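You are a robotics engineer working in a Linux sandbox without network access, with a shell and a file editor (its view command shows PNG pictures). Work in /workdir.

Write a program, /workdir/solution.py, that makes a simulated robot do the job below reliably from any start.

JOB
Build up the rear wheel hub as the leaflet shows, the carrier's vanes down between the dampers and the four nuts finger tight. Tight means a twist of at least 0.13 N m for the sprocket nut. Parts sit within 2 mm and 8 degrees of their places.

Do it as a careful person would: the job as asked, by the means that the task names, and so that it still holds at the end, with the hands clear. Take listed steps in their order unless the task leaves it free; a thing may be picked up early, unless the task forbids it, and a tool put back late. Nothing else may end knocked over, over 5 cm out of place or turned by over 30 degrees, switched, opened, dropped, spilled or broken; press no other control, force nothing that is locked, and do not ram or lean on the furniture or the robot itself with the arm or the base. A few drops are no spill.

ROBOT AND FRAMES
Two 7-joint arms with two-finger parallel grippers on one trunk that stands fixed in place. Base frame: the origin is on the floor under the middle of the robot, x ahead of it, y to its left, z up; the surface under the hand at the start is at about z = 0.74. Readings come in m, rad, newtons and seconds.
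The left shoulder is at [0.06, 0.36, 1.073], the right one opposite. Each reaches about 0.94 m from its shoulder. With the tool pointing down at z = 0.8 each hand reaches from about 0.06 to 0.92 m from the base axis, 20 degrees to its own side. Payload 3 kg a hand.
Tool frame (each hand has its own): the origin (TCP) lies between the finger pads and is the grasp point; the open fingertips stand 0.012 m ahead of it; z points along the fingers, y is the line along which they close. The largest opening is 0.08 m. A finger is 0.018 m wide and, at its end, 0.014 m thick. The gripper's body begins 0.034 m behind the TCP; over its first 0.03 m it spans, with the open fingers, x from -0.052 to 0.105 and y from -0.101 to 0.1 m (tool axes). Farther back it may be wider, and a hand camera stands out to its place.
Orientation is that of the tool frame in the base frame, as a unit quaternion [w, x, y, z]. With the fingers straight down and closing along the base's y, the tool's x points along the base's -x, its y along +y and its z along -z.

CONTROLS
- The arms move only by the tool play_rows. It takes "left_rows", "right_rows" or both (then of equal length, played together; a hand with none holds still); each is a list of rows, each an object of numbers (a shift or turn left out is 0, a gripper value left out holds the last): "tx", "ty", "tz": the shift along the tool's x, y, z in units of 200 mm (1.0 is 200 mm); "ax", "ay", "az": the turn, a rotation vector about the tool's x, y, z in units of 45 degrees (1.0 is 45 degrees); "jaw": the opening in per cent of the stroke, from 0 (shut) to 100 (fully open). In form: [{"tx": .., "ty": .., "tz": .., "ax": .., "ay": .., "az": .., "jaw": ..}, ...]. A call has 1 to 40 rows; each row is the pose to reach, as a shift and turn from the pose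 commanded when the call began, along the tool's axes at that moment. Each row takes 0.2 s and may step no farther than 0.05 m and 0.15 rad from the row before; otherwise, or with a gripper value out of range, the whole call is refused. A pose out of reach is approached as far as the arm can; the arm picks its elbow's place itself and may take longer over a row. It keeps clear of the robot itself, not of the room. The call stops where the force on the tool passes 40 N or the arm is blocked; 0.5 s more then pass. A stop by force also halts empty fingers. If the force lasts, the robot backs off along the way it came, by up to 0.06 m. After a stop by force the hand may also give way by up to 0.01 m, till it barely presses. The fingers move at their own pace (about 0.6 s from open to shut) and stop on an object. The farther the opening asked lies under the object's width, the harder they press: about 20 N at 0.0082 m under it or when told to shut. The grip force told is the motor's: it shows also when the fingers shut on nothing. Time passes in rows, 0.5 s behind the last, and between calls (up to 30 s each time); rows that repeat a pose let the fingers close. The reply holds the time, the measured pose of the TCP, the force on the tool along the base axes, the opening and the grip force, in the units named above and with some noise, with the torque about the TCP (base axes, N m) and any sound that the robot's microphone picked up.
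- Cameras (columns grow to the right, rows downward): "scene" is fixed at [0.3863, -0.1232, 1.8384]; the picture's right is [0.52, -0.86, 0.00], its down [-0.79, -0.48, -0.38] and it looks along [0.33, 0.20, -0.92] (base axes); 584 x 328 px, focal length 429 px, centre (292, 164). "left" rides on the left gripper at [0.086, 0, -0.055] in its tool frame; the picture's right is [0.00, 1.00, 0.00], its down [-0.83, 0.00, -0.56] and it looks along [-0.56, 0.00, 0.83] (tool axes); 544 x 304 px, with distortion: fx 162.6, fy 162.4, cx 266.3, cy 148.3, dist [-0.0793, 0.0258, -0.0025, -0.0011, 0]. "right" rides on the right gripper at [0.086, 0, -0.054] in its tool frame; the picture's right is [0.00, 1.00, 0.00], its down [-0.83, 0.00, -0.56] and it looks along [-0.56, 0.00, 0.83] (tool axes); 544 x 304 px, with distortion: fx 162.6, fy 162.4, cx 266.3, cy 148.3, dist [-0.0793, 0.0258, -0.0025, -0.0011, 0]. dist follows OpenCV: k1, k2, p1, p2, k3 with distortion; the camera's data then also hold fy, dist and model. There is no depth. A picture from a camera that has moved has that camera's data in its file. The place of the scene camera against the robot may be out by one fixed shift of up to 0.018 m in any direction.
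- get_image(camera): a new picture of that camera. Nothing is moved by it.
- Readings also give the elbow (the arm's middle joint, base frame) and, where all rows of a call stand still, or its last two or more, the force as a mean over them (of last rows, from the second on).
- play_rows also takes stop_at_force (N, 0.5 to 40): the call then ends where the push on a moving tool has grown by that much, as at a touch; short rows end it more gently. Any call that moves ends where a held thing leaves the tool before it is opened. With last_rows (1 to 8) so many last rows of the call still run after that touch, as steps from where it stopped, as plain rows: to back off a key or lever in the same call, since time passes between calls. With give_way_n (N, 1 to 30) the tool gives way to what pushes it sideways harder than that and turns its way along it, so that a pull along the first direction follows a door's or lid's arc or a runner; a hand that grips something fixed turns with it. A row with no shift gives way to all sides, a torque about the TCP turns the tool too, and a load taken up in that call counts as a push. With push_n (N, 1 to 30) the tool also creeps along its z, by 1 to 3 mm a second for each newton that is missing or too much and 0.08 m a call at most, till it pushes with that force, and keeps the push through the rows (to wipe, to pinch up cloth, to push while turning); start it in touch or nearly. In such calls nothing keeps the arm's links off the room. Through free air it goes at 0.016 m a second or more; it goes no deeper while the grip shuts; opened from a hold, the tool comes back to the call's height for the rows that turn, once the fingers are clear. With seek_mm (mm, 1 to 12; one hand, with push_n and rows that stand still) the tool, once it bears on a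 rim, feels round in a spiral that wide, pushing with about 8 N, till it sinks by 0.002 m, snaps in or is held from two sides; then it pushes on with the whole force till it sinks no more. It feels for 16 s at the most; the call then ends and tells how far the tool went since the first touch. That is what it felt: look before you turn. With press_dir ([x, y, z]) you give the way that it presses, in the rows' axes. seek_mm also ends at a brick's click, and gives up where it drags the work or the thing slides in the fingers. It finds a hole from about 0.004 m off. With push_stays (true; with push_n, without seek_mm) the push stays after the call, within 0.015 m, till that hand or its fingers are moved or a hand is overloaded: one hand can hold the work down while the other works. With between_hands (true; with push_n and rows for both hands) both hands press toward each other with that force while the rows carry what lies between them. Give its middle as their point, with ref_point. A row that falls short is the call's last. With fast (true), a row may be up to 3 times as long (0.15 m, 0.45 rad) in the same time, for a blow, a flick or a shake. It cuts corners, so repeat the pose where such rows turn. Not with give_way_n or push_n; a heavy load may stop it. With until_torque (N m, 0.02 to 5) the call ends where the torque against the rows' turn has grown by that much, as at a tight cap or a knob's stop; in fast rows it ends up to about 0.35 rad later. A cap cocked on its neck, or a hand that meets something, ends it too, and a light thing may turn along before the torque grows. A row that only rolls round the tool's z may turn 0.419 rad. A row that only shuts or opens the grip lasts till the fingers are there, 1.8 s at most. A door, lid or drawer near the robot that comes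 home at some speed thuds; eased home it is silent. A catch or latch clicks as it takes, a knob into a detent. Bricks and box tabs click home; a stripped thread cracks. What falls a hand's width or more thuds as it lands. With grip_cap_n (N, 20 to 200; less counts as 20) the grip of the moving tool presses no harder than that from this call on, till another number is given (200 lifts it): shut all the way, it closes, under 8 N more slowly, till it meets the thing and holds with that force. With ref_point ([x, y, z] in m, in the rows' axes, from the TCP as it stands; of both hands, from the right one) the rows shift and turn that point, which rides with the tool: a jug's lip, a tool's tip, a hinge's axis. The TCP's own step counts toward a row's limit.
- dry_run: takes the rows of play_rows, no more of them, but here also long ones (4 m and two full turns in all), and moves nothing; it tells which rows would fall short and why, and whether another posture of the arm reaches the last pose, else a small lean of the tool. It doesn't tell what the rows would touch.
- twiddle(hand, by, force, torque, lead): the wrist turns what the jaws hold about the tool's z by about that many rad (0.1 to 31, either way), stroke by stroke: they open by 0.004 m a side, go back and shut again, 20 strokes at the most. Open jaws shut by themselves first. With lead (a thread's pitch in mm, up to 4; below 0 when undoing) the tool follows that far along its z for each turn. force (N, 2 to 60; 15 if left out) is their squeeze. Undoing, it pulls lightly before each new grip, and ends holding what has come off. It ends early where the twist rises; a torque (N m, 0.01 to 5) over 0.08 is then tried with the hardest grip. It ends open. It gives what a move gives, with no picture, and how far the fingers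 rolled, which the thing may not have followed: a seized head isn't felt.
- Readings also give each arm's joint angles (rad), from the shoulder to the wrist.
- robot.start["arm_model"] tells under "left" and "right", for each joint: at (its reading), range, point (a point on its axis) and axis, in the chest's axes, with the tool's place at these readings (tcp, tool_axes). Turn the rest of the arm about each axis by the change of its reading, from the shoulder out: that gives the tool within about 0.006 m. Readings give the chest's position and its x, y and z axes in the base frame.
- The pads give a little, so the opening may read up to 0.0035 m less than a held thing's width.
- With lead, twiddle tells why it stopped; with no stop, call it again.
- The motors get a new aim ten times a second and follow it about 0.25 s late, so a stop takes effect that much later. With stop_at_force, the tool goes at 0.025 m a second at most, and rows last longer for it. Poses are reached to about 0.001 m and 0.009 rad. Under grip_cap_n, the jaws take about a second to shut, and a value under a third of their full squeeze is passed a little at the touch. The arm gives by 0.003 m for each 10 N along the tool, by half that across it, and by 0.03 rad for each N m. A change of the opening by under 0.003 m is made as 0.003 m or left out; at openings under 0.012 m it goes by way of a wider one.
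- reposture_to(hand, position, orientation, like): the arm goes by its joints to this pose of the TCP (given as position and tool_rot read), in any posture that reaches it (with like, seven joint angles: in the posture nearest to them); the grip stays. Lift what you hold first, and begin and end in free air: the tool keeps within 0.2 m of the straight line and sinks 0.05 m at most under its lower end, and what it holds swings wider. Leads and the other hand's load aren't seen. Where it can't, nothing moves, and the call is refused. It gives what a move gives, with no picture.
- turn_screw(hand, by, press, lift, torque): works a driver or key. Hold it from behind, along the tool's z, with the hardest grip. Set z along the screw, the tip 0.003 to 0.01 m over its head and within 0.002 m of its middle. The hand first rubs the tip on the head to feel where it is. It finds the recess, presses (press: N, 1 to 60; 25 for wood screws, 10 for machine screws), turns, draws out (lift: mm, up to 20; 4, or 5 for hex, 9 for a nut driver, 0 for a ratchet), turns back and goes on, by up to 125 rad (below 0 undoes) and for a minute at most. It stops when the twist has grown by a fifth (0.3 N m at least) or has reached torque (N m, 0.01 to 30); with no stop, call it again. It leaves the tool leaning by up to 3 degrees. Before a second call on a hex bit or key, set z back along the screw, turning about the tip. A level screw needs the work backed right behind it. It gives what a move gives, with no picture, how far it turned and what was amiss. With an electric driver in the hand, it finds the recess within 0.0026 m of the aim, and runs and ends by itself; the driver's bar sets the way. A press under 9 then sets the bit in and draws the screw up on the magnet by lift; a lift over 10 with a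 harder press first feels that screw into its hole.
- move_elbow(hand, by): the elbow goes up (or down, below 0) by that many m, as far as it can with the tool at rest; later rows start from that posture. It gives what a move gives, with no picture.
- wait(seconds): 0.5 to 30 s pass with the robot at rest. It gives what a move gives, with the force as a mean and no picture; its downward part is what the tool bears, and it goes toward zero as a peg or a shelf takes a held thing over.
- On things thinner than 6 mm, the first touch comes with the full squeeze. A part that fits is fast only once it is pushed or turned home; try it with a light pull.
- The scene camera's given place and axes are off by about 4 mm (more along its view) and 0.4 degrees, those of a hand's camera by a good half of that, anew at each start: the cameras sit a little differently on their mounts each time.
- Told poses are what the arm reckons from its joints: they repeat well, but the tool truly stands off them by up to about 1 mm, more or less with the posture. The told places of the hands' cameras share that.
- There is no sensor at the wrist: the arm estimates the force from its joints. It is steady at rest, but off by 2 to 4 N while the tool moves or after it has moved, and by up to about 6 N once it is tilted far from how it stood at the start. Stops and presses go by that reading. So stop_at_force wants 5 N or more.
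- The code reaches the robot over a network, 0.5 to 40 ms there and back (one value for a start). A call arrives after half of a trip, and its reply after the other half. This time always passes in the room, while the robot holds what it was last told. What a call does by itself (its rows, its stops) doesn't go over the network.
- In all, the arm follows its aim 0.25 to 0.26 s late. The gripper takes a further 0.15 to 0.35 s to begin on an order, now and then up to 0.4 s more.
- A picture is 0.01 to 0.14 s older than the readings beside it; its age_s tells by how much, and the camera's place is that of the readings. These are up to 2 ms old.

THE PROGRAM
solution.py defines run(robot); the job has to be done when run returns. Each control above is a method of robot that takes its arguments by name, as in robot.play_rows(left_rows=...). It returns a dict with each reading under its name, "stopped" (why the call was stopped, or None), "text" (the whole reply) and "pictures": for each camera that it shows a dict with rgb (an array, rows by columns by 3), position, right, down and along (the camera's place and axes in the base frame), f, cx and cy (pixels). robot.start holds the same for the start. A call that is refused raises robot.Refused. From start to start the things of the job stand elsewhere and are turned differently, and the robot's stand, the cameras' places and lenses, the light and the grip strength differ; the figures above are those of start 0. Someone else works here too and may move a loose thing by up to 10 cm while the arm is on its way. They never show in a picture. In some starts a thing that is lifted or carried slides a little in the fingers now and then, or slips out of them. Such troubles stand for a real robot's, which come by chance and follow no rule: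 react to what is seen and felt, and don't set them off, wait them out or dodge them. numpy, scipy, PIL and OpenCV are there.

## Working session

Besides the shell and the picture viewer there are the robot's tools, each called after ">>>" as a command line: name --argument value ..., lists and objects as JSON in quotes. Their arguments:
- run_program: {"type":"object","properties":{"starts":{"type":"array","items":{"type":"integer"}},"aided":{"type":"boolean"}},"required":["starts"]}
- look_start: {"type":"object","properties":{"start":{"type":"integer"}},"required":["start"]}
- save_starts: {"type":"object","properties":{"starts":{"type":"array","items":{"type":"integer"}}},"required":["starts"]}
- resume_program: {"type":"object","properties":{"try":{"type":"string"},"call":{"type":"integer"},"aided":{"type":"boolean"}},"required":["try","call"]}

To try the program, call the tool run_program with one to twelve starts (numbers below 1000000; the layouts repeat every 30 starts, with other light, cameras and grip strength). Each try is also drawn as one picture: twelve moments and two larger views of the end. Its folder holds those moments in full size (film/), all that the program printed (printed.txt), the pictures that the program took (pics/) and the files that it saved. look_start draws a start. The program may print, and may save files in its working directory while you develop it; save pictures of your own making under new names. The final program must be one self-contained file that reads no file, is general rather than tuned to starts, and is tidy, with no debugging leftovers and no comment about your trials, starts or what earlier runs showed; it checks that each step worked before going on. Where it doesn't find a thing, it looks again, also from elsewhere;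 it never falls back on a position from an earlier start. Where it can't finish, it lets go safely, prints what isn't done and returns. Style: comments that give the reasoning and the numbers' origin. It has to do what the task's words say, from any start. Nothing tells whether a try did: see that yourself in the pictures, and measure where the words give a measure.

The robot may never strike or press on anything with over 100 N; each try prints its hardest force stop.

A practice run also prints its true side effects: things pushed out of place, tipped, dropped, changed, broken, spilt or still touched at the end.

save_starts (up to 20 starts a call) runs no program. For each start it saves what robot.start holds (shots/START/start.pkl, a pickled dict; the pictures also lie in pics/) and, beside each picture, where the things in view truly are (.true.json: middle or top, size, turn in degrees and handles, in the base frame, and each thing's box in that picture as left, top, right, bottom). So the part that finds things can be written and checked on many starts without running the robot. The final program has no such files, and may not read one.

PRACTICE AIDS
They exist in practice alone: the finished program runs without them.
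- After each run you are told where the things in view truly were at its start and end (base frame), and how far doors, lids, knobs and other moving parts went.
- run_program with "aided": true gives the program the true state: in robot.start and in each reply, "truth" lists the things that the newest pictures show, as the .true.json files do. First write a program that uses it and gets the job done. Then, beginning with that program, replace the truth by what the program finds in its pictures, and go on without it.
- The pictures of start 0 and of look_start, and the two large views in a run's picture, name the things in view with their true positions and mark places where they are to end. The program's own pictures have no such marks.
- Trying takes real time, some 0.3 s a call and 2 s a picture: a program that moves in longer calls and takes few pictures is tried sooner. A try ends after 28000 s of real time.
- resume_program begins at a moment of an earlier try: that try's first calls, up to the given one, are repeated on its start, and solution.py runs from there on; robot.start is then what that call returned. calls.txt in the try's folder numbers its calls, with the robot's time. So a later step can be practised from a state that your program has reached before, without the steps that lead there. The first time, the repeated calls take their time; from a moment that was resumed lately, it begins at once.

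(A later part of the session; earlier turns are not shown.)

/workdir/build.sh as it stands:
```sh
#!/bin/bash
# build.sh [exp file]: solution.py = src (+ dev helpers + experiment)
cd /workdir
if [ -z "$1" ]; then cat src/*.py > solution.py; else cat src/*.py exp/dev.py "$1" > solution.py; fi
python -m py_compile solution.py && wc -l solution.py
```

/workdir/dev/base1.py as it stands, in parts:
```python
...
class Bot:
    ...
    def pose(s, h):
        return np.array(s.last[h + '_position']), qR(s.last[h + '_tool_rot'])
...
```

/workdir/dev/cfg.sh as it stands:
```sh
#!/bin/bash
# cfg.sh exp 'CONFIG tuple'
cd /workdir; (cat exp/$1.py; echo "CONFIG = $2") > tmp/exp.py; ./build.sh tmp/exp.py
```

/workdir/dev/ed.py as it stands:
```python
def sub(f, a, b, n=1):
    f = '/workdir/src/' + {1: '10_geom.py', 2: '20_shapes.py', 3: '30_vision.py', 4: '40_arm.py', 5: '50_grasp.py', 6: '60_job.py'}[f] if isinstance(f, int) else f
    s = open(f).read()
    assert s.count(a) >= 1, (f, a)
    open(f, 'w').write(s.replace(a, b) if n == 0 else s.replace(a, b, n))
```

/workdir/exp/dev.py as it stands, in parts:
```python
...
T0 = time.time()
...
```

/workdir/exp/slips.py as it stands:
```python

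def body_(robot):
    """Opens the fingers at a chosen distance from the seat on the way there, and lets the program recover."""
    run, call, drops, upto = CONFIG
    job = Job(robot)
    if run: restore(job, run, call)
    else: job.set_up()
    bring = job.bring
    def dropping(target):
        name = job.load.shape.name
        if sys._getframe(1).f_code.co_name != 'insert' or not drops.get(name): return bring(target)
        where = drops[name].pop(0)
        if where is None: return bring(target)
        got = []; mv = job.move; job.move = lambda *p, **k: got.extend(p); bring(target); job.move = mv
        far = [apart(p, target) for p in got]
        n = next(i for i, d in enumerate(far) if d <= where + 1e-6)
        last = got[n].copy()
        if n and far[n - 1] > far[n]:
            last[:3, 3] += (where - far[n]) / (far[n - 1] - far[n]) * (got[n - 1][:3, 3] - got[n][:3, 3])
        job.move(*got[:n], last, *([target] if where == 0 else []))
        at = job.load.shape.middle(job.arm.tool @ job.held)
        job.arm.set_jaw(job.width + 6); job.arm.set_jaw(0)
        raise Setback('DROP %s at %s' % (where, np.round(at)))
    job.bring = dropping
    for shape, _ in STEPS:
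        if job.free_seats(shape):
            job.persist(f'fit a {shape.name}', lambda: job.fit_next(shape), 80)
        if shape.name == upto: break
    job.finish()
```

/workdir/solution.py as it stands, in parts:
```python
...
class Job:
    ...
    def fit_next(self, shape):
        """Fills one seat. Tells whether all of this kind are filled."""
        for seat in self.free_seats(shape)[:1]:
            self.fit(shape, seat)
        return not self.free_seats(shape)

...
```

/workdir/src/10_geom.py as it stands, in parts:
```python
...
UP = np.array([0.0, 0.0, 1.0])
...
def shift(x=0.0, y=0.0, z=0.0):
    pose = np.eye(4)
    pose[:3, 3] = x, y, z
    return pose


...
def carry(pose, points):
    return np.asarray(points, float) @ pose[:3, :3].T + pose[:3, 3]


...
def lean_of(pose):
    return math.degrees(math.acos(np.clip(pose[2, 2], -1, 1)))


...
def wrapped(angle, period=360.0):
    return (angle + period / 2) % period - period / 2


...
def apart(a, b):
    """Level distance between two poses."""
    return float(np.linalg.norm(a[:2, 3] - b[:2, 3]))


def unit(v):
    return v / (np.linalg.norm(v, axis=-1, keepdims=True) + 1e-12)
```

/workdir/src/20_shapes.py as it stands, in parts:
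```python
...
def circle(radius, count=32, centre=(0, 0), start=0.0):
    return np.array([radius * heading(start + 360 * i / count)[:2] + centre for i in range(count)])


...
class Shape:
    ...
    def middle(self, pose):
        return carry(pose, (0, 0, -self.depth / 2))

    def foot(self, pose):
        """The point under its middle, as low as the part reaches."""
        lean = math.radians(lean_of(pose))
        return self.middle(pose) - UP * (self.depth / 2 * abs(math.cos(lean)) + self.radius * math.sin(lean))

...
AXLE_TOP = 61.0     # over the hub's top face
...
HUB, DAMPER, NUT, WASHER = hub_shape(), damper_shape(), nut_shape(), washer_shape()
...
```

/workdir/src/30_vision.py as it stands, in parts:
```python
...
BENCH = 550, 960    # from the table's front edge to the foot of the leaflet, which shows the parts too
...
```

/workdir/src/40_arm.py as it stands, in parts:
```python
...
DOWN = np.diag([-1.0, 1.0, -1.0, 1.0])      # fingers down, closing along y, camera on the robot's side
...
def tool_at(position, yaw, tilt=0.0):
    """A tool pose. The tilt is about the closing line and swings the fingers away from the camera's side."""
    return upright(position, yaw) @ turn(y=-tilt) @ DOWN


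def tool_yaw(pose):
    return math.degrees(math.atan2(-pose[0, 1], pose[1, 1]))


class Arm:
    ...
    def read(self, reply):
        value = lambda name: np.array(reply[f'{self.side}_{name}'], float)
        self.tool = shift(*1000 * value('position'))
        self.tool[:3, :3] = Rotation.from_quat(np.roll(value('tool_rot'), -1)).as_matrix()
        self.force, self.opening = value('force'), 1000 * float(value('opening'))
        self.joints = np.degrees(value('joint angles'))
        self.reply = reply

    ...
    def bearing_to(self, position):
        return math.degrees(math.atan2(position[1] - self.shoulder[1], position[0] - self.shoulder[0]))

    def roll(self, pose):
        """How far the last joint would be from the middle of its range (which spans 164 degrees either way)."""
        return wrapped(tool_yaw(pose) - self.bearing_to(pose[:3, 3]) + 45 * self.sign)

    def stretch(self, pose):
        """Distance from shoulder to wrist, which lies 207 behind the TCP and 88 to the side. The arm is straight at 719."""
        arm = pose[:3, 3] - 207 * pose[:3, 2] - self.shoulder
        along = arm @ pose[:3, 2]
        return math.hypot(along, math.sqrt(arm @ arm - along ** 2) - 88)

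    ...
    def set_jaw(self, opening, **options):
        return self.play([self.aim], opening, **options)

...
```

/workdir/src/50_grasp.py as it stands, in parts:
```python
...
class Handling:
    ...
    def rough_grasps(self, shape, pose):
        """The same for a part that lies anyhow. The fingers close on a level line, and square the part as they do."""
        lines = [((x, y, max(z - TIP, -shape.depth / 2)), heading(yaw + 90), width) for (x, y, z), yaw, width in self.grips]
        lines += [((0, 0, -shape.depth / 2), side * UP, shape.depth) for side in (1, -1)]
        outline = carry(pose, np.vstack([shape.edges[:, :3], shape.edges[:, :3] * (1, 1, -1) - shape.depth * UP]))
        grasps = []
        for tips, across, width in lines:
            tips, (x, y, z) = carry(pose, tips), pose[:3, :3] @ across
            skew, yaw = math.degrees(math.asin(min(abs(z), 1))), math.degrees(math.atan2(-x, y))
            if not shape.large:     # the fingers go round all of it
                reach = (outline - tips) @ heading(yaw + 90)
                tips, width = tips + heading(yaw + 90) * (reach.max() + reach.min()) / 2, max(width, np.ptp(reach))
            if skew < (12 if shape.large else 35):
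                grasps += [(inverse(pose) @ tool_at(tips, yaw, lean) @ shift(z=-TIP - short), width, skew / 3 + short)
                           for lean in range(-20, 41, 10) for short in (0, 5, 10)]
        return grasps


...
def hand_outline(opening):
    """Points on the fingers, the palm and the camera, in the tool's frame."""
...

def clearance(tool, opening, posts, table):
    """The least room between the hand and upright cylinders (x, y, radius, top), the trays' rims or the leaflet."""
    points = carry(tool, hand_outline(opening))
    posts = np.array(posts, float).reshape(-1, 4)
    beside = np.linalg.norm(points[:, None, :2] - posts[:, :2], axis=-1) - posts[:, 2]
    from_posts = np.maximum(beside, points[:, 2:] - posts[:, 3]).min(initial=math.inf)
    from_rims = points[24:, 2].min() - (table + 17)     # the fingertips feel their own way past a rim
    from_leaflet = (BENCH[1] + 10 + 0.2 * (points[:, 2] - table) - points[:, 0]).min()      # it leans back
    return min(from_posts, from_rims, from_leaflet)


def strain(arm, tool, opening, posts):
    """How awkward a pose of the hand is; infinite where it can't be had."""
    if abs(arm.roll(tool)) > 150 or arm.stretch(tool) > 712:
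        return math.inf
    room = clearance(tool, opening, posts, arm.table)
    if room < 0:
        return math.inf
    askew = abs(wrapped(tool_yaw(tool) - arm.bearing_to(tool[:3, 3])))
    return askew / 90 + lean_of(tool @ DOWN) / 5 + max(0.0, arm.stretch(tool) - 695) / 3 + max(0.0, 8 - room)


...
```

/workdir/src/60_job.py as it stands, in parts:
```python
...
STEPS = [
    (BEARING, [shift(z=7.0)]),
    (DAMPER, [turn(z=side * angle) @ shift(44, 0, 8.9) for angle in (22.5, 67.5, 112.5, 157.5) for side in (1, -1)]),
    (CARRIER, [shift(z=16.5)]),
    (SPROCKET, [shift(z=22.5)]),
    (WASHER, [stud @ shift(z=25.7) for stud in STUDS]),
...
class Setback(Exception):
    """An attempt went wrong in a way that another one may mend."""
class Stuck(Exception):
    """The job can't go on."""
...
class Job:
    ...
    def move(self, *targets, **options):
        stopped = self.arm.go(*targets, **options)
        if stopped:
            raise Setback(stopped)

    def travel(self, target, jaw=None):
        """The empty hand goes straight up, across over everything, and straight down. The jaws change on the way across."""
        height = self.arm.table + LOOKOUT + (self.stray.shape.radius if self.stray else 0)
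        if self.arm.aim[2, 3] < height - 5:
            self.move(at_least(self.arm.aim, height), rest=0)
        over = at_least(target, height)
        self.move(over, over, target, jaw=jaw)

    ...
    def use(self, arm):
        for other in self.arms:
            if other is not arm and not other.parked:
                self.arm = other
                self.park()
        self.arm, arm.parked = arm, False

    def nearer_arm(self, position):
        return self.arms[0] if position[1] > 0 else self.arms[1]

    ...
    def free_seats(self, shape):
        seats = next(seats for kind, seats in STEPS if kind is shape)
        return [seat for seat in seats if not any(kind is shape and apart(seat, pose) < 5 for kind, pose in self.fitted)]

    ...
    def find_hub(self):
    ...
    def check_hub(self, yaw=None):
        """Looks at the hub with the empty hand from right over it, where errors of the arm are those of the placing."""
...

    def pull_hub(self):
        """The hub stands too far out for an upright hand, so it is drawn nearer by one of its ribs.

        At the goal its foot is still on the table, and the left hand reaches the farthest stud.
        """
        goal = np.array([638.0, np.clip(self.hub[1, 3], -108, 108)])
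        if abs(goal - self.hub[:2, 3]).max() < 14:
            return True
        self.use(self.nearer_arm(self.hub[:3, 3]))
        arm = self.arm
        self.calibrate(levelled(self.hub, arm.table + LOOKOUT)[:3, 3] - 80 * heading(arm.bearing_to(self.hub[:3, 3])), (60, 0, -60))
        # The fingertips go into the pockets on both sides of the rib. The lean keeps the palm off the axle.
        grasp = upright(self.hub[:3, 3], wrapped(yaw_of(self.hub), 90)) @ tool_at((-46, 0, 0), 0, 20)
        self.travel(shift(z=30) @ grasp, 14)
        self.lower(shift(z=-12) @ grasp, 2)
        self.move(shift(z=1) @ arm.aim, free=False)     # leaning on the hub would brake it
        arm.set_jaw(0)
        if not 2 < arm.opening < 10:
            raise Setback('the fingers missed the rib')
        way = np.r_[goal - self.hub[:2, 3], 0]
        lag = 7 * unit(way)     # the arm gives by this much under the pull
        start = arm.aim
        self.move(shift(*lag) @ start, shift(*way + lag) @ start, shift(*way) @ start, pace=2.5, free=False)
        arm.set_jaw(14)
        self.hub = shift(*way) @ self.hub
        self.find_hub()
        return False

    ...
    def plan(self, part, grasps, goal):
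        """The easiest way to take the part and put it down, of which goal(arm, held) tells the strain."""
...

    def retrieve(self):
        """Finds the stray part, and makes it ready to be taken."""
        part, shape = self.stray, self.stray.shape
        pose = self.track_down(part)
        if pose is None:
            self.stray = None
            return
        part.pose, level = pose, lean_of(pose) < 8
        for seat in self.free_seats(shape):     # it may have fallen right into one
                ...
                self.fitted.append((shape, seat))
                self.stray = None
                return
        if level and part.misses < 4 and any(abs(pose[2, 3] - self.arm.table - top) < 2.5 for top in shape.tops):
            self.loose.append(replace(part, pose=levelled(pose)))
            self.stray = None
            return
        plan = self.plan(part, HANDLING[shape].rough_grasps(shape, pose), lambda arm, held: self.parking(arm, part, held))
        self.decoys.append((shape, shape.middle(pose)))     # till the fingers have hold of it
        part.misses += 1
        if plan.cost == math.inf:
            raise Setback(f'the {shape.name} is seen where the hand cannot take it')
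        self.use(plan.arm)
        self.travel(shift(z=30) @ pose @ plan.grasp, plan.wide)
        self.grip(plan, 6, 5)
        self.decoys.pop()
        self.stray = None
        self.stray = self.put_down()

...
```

```bash
cd /workdir/dev; cat > e_.py <<'EOF'
from ed import sub
sub(5, "for lean in range(-20, 41, 10) for short", "for lean in range(-50, 41, 10) for short")
sub(5, '''def clearance(tool, opening, posts, table):
    """The least room between the hand and upright cylinders (x, y, radius, top), the trays' rims or the leaflet."""
    points = carry(tool, hand_outline(opening))
    posts = np.array(posts, float).reshape(-1, 4)
    beside = np.linalg.norm(points[:, None, :2] - posts[:, :2], axis=-1) - posts[:, 2]
    from_posts = np.maximum(beside, points[:, 2:] - posts[:, 3]).min(initial=math.inf)
    from_rims = points[24:, 2].min() - (table + 17)     # the fingertips feel their own way past a rim
    from_leaflet = (BENCH[1] + 10 + 0.2 * (points[:, 2] - table) - points[:, 0]).min()      # it leans back
    return min(from_posts, from_rims, from_leaflet)


def strain(arm, tool, opening, posts):
    """How awkward a pose of the hand is; infinite where it can't be had."""
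    if abs(arm.roll(tool)) > 150 or arm.stretch(tool) > 712:
        return math.inf
    room = clearance(tool, opening, posts, arm.table)
    if room < 0:
        return math.inf
    askew = abs(wrapped(tool_yaw(tool) - arm.bearing_to(tool[:3, 3])))
    return askew / 90 + lean_of(tool @ DOWN) / 5 + max(0.0, arm.stretch(tool) - 695) / 3 + max(0.0, 8 - room)
''', '''def clearance(points, posts, table):
    """The least room between these points and upright cylinders (x, y, radius, top) or the leaflet."""
    posts = np.array(posts, float).reshape(-1, 4)
    beside = np.linalg.norm(points[:, None, :2] - posts[:, :2], axis=-1) - posts[:, 2]
    from_posts = np.maximum(beside, points[:, 2:] - posts[:, 3]).min(initial=math.inf)
    from_leaflet = (BENCH[1] + 10 + 0.2 * (points[:, 2] - table) - points[:, 0]).min()      # it leans back
    return min(from_posts, from_leaflet)


def strain(arm, tool, opening, posts):
    """How awkward a pose of the hand is; infinite where it can't be had."""
    if abs(arm.roll(tool)) > 150 or arm.stretch(tool) > 712:
        return math.inf
    points = carry(tool, hand_outline(opening))
    # The trays' rims stand 17 high. The fingers feel their own way past them; the hand's body should keep over them.
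    room, height = clearance(points, posts, arm.table), points[24:, 2].min() - arm.table
    if room < 0 or height < 4:
        return math.inf
    askew = abs(wrapped(tool_yaw(tool) - arm.bearing_to(tool[:3, 3])))
    cramped = max(0.0, 8 - room, 25 - height) + 20 * (height < 17)
    return askew / 90 + lean_of(tool @ DOWN) / 5 + max(0.0, arm.stretch(tool) - 695) / 3 + cramped
''')
sub(6, '''    def pull_hub(self):
''', '''    def drag(self, goal):
        """Shuts the fingers on the hub and slides it over the table to this place."""
        arm, way = self.arm, np.r_[goal - self.hub[:2, 3], 0]
        jaw = arm.opening
        arm.set_jaw(0)
        if not 2 < arm.opening < jaw - 4:
            raise Setback('the fingers missed the hub')
        lag = 7 * unit(way)     # the arm gives by this much under the pull
        start = arm.aim
        self.move(shift(*lag) @ start, shift(*way + lag) @ start, shift(*way) @ start, pace=2.5, free=False)
        arm.set_jaw(jaw)
        self.hub = shift(*way) @ self.hub
        self.find_hub()

    def pull_hub(self):
''')
sub(6, '''        arm.set_jaw(0)
        if not 2 < arm.opening < 10:
            raise Setback('the fingers missed the rib')
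        way = np.r_[goal - self.hub[:2, 3], 0]
        lag = 7 * unit(way)     # the arm gives by this much under the pull
        start = arm.aim
        self.move(shift(*lag) @ start, shift(*way + lag) @ start, shift(*way) @ start, pace=2.5, free=False)
        arm.set_jaw(14)
        self.hub = shift(*way) @ self.hub
        self.find_hub()
        return False
''', '''        self.drag(goal)
        return False
''')
sub(6, '''    def retrieve(self):''', '''    def make_room(self, part):
        """Slides the hub, by its axle, away from a part that lies too near it for the hand."""
        goals = [goal for goal in circle(35, 24, self.hub[:2, 3])       # it has to stay on the table and in both hands' reach
                 if goal[0] > BENCH[0] + 65 and all(math.dist(goal, arm.shoulder[:2]) < 752 for arm in self.arms)]
        room = lambda place: math.dist(place, part.pose[:2, 3])
        goal, now = max(goals, key=room, default=self.hub[:2, 3]), room(self.hub[:2, 3])
        on_hub = part.shape.foot(part.pose)[2] > self.arm.table + 7 and now < 113      # its foot is 10 thick and 160 square
        if on_hub or not now + 10 < room(goal) < 190:
            raise Stuck(f'the {part.shape.name} lies where the hand cannot take it')
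        self.use(self.nearer_arm(self.hub[:3, 3]))
        self.check_hub()
        self.travel(tool_at(self.hub[:3, 3] + (AXLE_TOP - 11) * UP, tool_yaw(self.arm.aim)), 34)
        self.drag(goal)

    def retrieve(self):''')
sub(6, '''        self.decoys.append((shape, shape.middle(pose)))     # till the fingers have hold of it
        part.misses += 1
        if plan.cost == math.inf:
            raise Setback(f'the {shape.name} is seen where the hand cannot take it')
''', '''        if plan.cost == math.inf and part.share > shape.sure:
            return self.make_room(part)
        self.decoys.append((shape, shape.middle(pose)))     # till the fingers have hold of it
        part.misses += 1
        if plan.cost == math.inf:
            raise Setback(f'what may be the {shape.name} is out of reach')
''')
EOF
python e_.py; cd ..; grep -n 'clearance' src/*.py dev/*.py exp/*.py | head; python - <<'EOF'
s=open('/workdir/exp/slips.py').read()
s=s.replace("        far = [apart(p, target) for p in got]\n", "        far = [apart(p, target) for p in got]\n        if where < 0: far, where = [apart(p @ job.held, job.hub) for p in got], -where\n")
s=s.replace("    job.bring = dropping\n", """    job.bring = dropping
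    locate = job.locate
    def limited(*a):
        if time.time() - T0 > LIMIT: raise Stuck('time limit of the experiment')
        return locate(*a)
    job.locate = limited
""")
s=s.replace("def body_(robot):", "LIMIT = 2000\ndef body_(robot):")
open('/workdir/exp/slips.py','w').write(s)
EOF
dev/cfg.sh slips "'037_start67', 427, dict(nut=[-98, None], collar=[]), 'nut'"; sed -i 's/^        if job.free_seats(shape):$/        if job.free_seats(shape):/' exp/slips.py; python - <<'EOF'
s=open('/workdir/exp/slips.py').read()
s=s.replace("""    for shape, _ in STEPS:
        if job.free_seats(shape):
""","""    if upto == 'collar': job.fitted += [(NUT, seat) for seat in job.free_seats(NUT)]; job.loose = [p for p in job.loose]
    for shape, _ in STEPS:
        if job.free_seats(shape):
""")
open('/workdir/exp/slips.py','w').write(s)
EOF
dev/cfg.sh slips "'037_start67', 427, dict(collar=[200, -110, 50, 15, 0, -100, None]), 'collar'"
```

```text
src/50_grasp.py:70:def clearance(points, posts, table):
src/50_grasp.py:85:    room, height = clearance(points, posts, arm.table), points[24:, 2].min() - arm.table
dev/e_.py:3:sub(5, '''def clearance(tool, opening, posts, table):
dev/e_.py:18:    room = clearance(tool, opening, posts, arm.table)
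dev/e_.py:23:''', '''def clearance(points, posts, table):
dev/e_.py:38:    room, height = clearance(points, posts, arm.table), points[24:, 2].min() - arm.table
1774 solution.py
1775 solution.py
```

>>> resume_program --try "037_start67" --call 427

```text
start 67: the program ran to its end; ended at 1794 s after 466 calls; force stops 0; side effects: none; picture: runs/046_start67/film.png
truly, at the start (base frame, m): rear wheel hub middle [0.842, -0.056, 0.803], turned -85.0 degrees; wheel bearing middle [0.657, -0.385, 0.751], turned 124.0 degrees; rubber damper middle [0.627, 0.347, 0.756], turned 0.0 degrees; rubber damper middle [0.627, 0.279, 0.756], turned -6.0 degrees; rubber damper middle [0.627, 0.211, 0.756], turned 7.0 degrees; rubber damper middle [0.627, 0.143, 0.756], turned -2.0 degrees; rubber damper middle [0.693, 0.365, 0.756], turned -138.0 degrees; rubber damper middle [0.679, 0.293, 0.756], turned -21.0 degrees; rubber damper middle [0.695, 0.211, 0.756], turned 7.0 degrees; rubber damper middle [0.69, 0.128, 0.756], turned -65.0 degrees; sprocket carrier middle [0.656, -0.236, 0.767], turned -90.0 degrees; gold sprocket middle [0.786, -0.367, 0.767], turned -90.0 degrees; steel washer middle [0.825, 0.335, 0.753], turned -90.0 degrees; steel washer middle [0.825, 0.275, 0.753], turned -90.0 degrees; steel washer middle [0.825, 0.215, 0.753], turned -90.0 degrees; steel washer middle [0.825, 0.155, 0.753], turned -90.0 degrees
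truly, at the end (base frame, m): rear wheel hub middle [0.644, -0.061, 0.803], turned -86.0 degrees; rubber damper middle [0.604, -0.081, 0.804], turned -153.0 degrees; rubber damper middle [0.63, -0.103, 0.804], turned -108.0 degrees; rubber damper middle [0.663, -0.101, 0.804], turned -63.0 degrees; sprocket carrier middle [0.644, -0.061, 0.823], turned -86.0 degrees; gold sprocket middle [0.644, -0.061, 0.827], turned 4.0 degrees; steel washer middle [0.698, -0.057, 0.831], turned -96.0 degrees; steel washer middle [0.64, -0.007, 0.831], turned -116.0 degrees; steel washer middle [0.59, -0.065, 0.831], turned -107.0 degrees; steel washer middle [0.648, -0.115, 0.831], turned -100.0 degrees; blue axle collar middle [0.644, -0.061, 0.851], turned -167.0 degrees; sprocket nut middle [0.769, 0.343, 0.749], turned 8.0 degrees; sprocket nut middle [0.763, 0.275, 0.749], turned -90.0 degrees; sprocket nut middle [0.763, 0.215, 0.749], turned -90.0 degrees; sprocket nut middle [0.763, 0.155, 0.749], turned -90.0 degrees; beige sprocket tray middle [0.73, -0.3, 0.755], turned -89.0 degrees
Trying again to fit a collar: DROP 200 at [ 796. -191.  796.]
Trying again to fit a collar: DROP 110 at [ 728. -133.  847.]
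Trying again to fit a collar: the fingers met something by the collar
Trying again to fit a collar: the fingers met something by the collar
Trying again to fit a collar: the fingers met something by the collar
Trying again to fit a collar: the grip on the collar is 28.6 wide
Trying again to fit a collar: the collar lies awkwardly
Trying again to fit a collar: DROP 50 at [681. -94. 886.]
Trying again to fit a collar: DROP 15 at [655. -71. 885.]
Trying again to fit a collar: stopped in row 1 (right hand): the held thing left the tool; the commanded pose is now the measured one
Trying again to fit a collar: DROP 100 at [ 720. -126.  846.]
real 922 s, sim 1794 s, 893 calls, 121 looks
```

```bash
cd /workdir; grep -E '>>>|== fit|rough plan|tumbled.*q (0\.[5-9]|1\.)|passed its limit|lower ->' runs/046_start67/trace.txt | cut -c1-130 | head -80
```

```text
== fit collar [ 0.  0. 51.] call 429 real 3 loose hub0 bea0 dam0 car0 spr0 was0 nut4 col1
   lower -> 0.22
>>> Trying again to fit a collar: DROP 200 at [ 796. -191.  796.]
   fit#15 collar tumbled 3 [ 797. -192.  756.] -> [ 796.8 -190.9  750.6] lean 1 q 0.91
== fit collar [ 0.  0. 51.] call 460 real 48 loose hub0 bea0 dam0 car0 spr0 was0 nut4 col1
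   lower -> 4.42
>>> Trying again to fit a collar: DROP 110 at [ 728. -133.  847.]
   fit#32 collar tumbled 11 [ 763. -148.  753.] -> [ 762.5 -147.   746.4] lean 3 q 0.83
   fit#44 collar tumbled 15 [ 762. -147.  746.] -> [ 762.3 -146.9  746.3] lean 1 q 0.81
== fit collar [ 0.  0. 51.] call 504 real 111 loose hub0 bea0 dam0 car0 spr0 was0 nut4 col1
   lower -> 7.36
>>> Trying again to fit a collar: the fingers met something by the collar
== fit collar [ 0.  0. 51.] call 514 real 122 loose hub0 bea0 dam0 car0 spr0 was0 nut4 col1
   lower -> 9.44
>>> Trying again to fit a collar: the fingers met something by the collar
== fit collar [ 0.  0. 51.] call 524 real 130 loose hub0 bea0 dam0 car0 spr0 was0 nut4 col1
   lower -> 8.69
>>> Trying again to fit a collar: the fingers met something by the collar
== fit collar [ 0.  0. 51.] call 534 real 140 loose hub0 bea0 dam0 car0 spr0 was0 nut4 col1
   lower -> 0.28
>>> Trying again to fit a collar: the grip on the collar is 28.6 wide
== fit collar [ 0.  0. 51.] call 544 real 153 loose hub0 bea0 dam0 car0 spr0 was0 nut4 col1
>>> Trying again to fit a collar: the collar lies awkwardly
   fit#76 collar tumbled 32 [ 763. -146.  753.] -> [ 761.9 -145.1  746.5] lean 2 q 0.75
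   rough plan cost 29.5 right [ 762. -151.  757.] yaw -85 lean 30 width 25.5 wide 40
   lower -> 11.10
   lower -> 2.45
   fit#87 collar tumbled 36 [ 796. -191.  756.] -> [ 796.2 -191.   750.4] lean 1 q 0.91
== fit collar [ 0.  0. 51.] call 586 real 229 loose hub0 bea0 dam0 car0 spr0 was0 nut4 col1
   lower -> 4.77
>>> Trying again to fit a collar: DROP 50 at [681. -94. 886.]
   fit#104 collar tumbled 44 [682. -95. 837.] -> [681.7 -94.3 830.8] lean 4 q 0.76
   rough plan cost 13.0 right [682. -94. 843.] yaw 92 lean 0 width 25.5 wide 40
   lower -> 5.23
   lower -> 3.59
   fit#115 collar tumbled 48 [ 794. -183.  756.] -> [ 793.6 -182.1  750.6] lean 1 q 0.86
== fit collar [ 0.  0. 51.] call 639 real 318 loose hub0 bea0 dam0 car0 spr0 was0 nut4 col1
   lower -> 4.72
>>> Trying again to fit a collar: DROP 15 at [655. -71. 885.]
   fit#156 collar tumbled 56 [ 680. -100.  837.] -> [680.  -99.6 830.7] lean 1 q 0.74
   fit#168 collar tumbled 60 [ 680. -100.  831.] -> [679.9 -99.5 830.3] lean 1 q 0.75
   rough plan cost 11.2 right [ 680. -100.  842.] yaw 7 lean 0 width 25.4 wide 40
   lower -> 5.49
   lower -> 2.58
   fit#179 collar tumbled 64 [ 796. -192.  756.] -> [ 796.7 -191.2  750.5] lean 1 q 0.92
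== fit collar [ 0.  0. 51.] call 705 real 445 loose hub0 bea0 dam0 car0 spr0 was0 nut4 col1
   lower -> -0.07
>>> Trying again to fit a collar: stopped in row 1 (right hand): the held thing left the tool; the commanded pose is now the measu
   fit#196 collar tumbled 72 [ 795. -192.  756.] -> [ 795.2 -191.2  750.5] lean 1 q 0.90
== fit collar [ 0.  0. 51.] call 732 real 488 loose hub0 bea0 dam0 car0 spr0 was0 nut4 col1
   lower -> -0.21
>>> Trying again to fit a collar: DROP 100 at [ 720. -126.  846.]
   fit#680 collar tumbled 108 [ 724. -128.  759.] -> [ 719.8 -126.   758.1] lean 2 q 0.61
   rough plan cost 24.3 right [ 722. -131.  774.] yaw 116 lean 20 width 25.3 wide 40
   lower -> 5.02
   lower -> 2.53
   fit#691 collar tumbled 112 [ 819. -211.  756.] -> [ 819.4 -210.2  750.9] lean 1 q 0.92
== fit collar [ 0.  0. 51.] call 871 real 895 loose hub0 bea0 dam0 car0 spr0 was0 nut4 col1
   lower -> 0.05
   lower -> 0.18
   lower -> 0.38
   lower -> 12.50
>>> real 922 s, sim 1794 s, 893 calls, 121 looks
```

```bash
cd /workdir; python - <<'EOF'
s=open('/workdir/exp/slips.py').read()
s=s.replace("lambda: job.fit_next(shape), 80)", "lambda: job.fit_next(shape) or (shape.name == upto and not drops[upto]), 80)")
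open('/workdir/exp/slips.py','w').write(s)
EOF
dev/cfg.sh slips "'037_start67', 427, dict(nut=[-108, -100, None]), 'nut'"; sed -i "s/^CONFIG = /_fetch = Job.fetch\ndef _f(self, shape, seat):\n    keep = [p for p in self.loose if p.shape is NUT and p.pose[1, 3] > 110 and CONFIG[2]['nut'] != [-108, -100, None] and any(q.shape is NUT and q.pose[1, 3] < 110 for q in self.loose)]\n    for p in keep: self.loose.remove(p)\n    try: return _fetch(self, shape, seat)\n    finally: self.loose += keep\nJob.fetch = _f\nCONFIG = /" solution.py; tail -9 solution.py
```

```text
1775 solution.py
    job.finish()
_fetch = Job.fetch
def _f(self, shape, seat):
    keep = [p for p in self.loose if p.shape is NUT and p.pose[1, 3] > 110 and CONFIG[2]['nut'] != [-108, -100, None] and any(q.shape is NUT and q.pose[1, 3] < 110 for q in self.loose)]
    for p in keep: self.loose.remove(p)
    try: return _fetch(self, shape, seat)
    finally: self.loose += keep
Job.fetch = _f
CONFIG = '037_start67', 427, dict(nut=[-108, -100, None]), 'nut'
```

>>> resume_program --try "037_start67" --call 427

```text
start 67: the program ran to its end; ended at 1288 s after 271 calls; force stops 0; side effects: none; picture: runs/047_start67/film.png
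truly, at the start (base frame, m): rear wheel hub middle [0.842, -0.056, 0.803], turned -85.0 degrees; wheel bearing middle [0.657, -0.385, 0.751], turned 124.0 degrees; rubber damper middle [0.627, 0.347, 0.756], turned 0.0 degrees; rubber damper middle [0.627, 0.279, 0.756], turned -6.0 degrees; rubber damper middle [0.627, 0.211, 0.756], turned 7.0 degrees; rubber damper middle [0.627, 0.143, 0.756], turned -2.0 degrees; rubber damper middle [0.693, 0.365, 0.756], turned -138.0 degrees; rubber damper middle [0.679, 0.293, 0.756], turned -21.0 degrees; rubber damper middle [0.695, 0.211, 0.756], turned 7.0 degrees; rubber damper middle [0.69, 0.128, 0.756], turned -65.0 degrees; sprocket carrier middle [0.656, -0.236, 0.767], turned -90.0 degrees; gold sprocket middle [0.786, -0.367, 0.767], turned -90.0 degrees; steel washer middle [0.825, 0.335, 0.753], turned -90.0 degrees; steel washer middle [0.825, 0.275, 0.753], turned -90.0 degrees; steel washer middle [0.825, 0.215, 0.753], turned -90.0 degrees; steel washer middle [0.825, 0.155, 0.753], turned -90.0 degrees
truly, at the end (base frame, m): rear wheel hub middle [0.644, -0.061, 0.803], turned -86.0 degrees; rubber damper middle [0.604, -0.08, 0.804], turned -154.0 degrees; rubber damper middle [0.629, -0.103, 0.804], turned -109.0 degrees; rubber damper middle [0.663, -0.101, 0.804], turned -63.0 degrees; sprocket carrier middle [0.644, -0.061, 0.823], turned -87.0 degrees; gold sprocket middle [0.644, -0.061, 0.827], turned 3.0 degrees; steel washer middle [0.698, -0.058, 0.831], turned -98.0 degrees; steel washer middle [0.642, -0.007, 0.831], turned -118.0 degrees; steel washer middle [0.591, -0.064, 0.831], turned -109.0 degrees; steel washer middle [0.647, -0.115, 0.831], turned -100.0 degrees; blue axle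 collar middle [0.82, -0.21, 0.751], turned -90.0 degrees; sprocket nut middle [0.766, 0.333, 0.749], turned 8.0 degrees; sprocket nut middle [0.676, 0.042, 0.748], turned 17.0 degrees; sprocket nut middle [0.76, 0.205, 0.749], turned -90.0 degrees; sprocket nut middle [0.698, -0.058, 0.838], turned -165.0 degrees; beige sprocket tray middle [0.73, -0.31, 0.755], turned -90.0 degrees
Trying again to fit a nut: DROP 108 at [714.  23. 850.]
Trying again to fit a nut: the nut lies awkwardly
Trying again to fit a nut: DROP 100 at [693.  26. 847.]
Trying again to fit a nut: the grip on the nut is 0.0 wide
real 562 s, sim 1288 s, 698 calls, 49 looks
```

```bash
cd /workdir; grep -E '>>>|== fit|rough plan|tumbled.*q (0\.[5-9]|1\.)|passed its limit|lower ->' runs/047_start67/trace.txt | cut -c1-130 | head -40; awk '/DROP 100/{f=1} f&&/rough plan/{g=1} g{print; if(++n>24) exit}' runs/047_start67/trace.txt | cut -c1-160
```

```text
== fit nut [54.  0. 37.] call 429 real 4 loose hub0 bea0 dam0 car0 spr0 was0 nut4 col1
   lower -> 0.23
>>> Trying again to fit a nut: DROP 108 at [714.  23. 850.]
   fit#15 nut tumbled 3 [737.  41. 746.] -> [735.6  39.7 746.1] lean 0 q 0.76
   fit#27 nut tumbled 7 [736.  40. 746.] -> [735.6  39.7 746. ] lean 1 q 0.86
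== fit nut [54.  0. 37.] call 472 real 74 loose hub0 bea0 dam0 car0 spr0 was0 nut4 col1
>>> Trying again to fit a nut: the nut lies awkwardly
   fit#39 nut tumbled 12 [736.  40. 746.] -> [735.6  39.7 745.8] lean 0 q 0.86
   rough plan cost 15.7 left [736.  42. 758.] yaw -102 lean 10 width 16.9 wide 33
   lower -> 1.95
   lower -> 11.19
   fit#50 nut tumbled 16 [688. 120. 749.] -> [687.2 119.4 750.1] lean 1 q 0.95
== fit nut [54.  0. 37.] call 512 real 165 loose hub0 bea0 dam0 car0 spr0 was0 nut4 col1
   lower -> 0.89
>>> Trying again to fit a nut: DROP 100 at [693.  26. 847.]
   fit#70 nut tumbled 24 [677.  49. 749.] -> [675.8  48.9 749.1] lean 90 q 0.64
   fit#96 nut tumbled 24 [677.  49. 749.] -> [675.8  48.9 749.1] lean 90 q 0.64
   fit#142 nut tumbled 28 [676.  49. 749.] -> [675.8  48.9 749.4] lean 87 q 0.66
   rough plan cost 52.0 left [674.  56. 770.] yaw -74 lean 20 width 19.7 wide 33
   lower -> 0.05
>>> Trying again to fit a nut: the grip on the nut is 0.0 wide
   fit#153 nut tumbled 32 [760. 145. 749.] -> [760.6 144.9 750.4] lean 75 q 0.86
   fit#165 nut tumbled 36 [761. 145. 750.] -> [760.1 144.9 750.8] lean 77 q 0.67
   rough plan cost 29.9 left [758. 141. 762.] yaw 59 lean 20 width 16.9 wide 33
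   lower -> 2.59
   lower -> 6.01
   fit#176 nut tumbled 40 [689. 212. 749.] -> [688.6 212.6 750.1] lean 0 q 0.97
== fit nut [54.  0. 37.] call 608 real 390 loose hub0 bea0 dam0 car0 spr0 was0 nut4 col1
   lower -> -0.32
   lower -> 0.46
   lower -> 12.20
>>> real 562 s, sim 1288 s, 698 calls, 49 looks
   rough plan cost 52.0 left [674.  56. 770.] yaw -74 lean 20 width 19.7 wide 33
  l c551 t1001.4 n1 [675.7  49.  912.2] y153.2 err [0.1 0.  0.1] F [-0.5  0.5  1.4] op 79.6/0   
  l c552 t1006.5 n23 [674.3  56.  800. ] y-74.5 err [ 0.5 -0.1 -0. ] F [0.1 1.9 0.7] op 32.5/0   
  l c553 t1009.7 n13 [673.9  56.4 764.1] y-74.5 err [0.1 0.3 0.1] F [-0.1  1.6  1.5] op 32.5/0 {'stop_at_force': 7}  
   lower -> 0.05
  l c554 t1011.0 n1 [674.   57.3 766.8] y-74.5 err [0.2 1.1 2.7] F [-1.6  4.   7.2] op 0.0/16   
>>> Trying again to fit a nut: the grip on the nut is 0.0 wide
  l c555 t1012.4 n1 [674.   57.4 766.9] y-74.5 err [0.2 1.2 2.8] F [-0.7  1.3  1.5] op 10.0/0   
  l c556 t1014.1 n6 [673.6  56.3 902.5] y-74.3 err [-0.2  0.1  0.2] F [0.1 1.8 1.2] op 10.0/0   
  l c557 t1014.9 n1 [673.1  56.5 911.5] y-74.3 err [-0.6  0.2 -0.6] F [0.3 1.7 0.7] op 10.0/0   
  l c558 t1019.8 n22 [676.2  49.1 854.8] y63.3 err [ 0.4  0.2 -0.3] F [-0.3  0.7  0.9] op 80.0/0   
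 look 32 look_around call 559
  l c560 t1020.8 n2 [675.8  49.7 912.6] y63.3 err [-0.2  0.7  0.5] F [-1.1  0.9  1.4] op 80.0/0   
  l c561 t1024.4 n15 [675.6  49.5 883.9] y-26.6 err [-0.2  0.6  0.6] F [-0.1  0.2  1.5] op 80.0/0   
 look 33 look_around call 562
  l c563 t1025.2 n1 [675.7  48.7 911.9] y-26.7 err [-0.  -0.4 -0.2] F [-0.2  1.   0.5] op 80.0/0   
  l c564 t1029.2 n17 [675.6  48.9 822.1] y-117.1 err [-0.2  0.  -0.5] F [-0.1  1.2  1.4] op 80.0/0   
 look 34 look_around call 565
  l c566 t1030.4 n3 [675.2  48.5 911.2] y-117.1 err [-0.5 -0.4 -0.9] F [0.  0.6 0.6] op 80.0/0   
  l c567 t1033.9 n15 [675.5  48.3 883.1] y153.3 err [-0.3 -0.6 -0.2] F [-0.3  1.3  0.9] op 80.0/0   
 look 35 look_around call 568
   fit#153 nut tumbled 32 [760. 145. 749.] -> [760.6 144.9 750.4] lean 75 q 0.86
  l c569 t1049.9 n1 [676.   48.8 911.9] y153.3 err [ 0.3  0.2 -0.2] F [-0.2  0.5 -0.2] op 80.0/0   
  l c570 t1054.4 n20 [724.2 104.1 911.6] y-46.6 err [-0.   0.5 -0.5] F [-0.3  0.5  0.6] op 80.0/0   
  l c571 t1059.2 n21 [760.4 144.9 803.3] y72.9 err [-0.2  0.   0.2] F [0.4 0.4 0.6] op 80.0/0   
```

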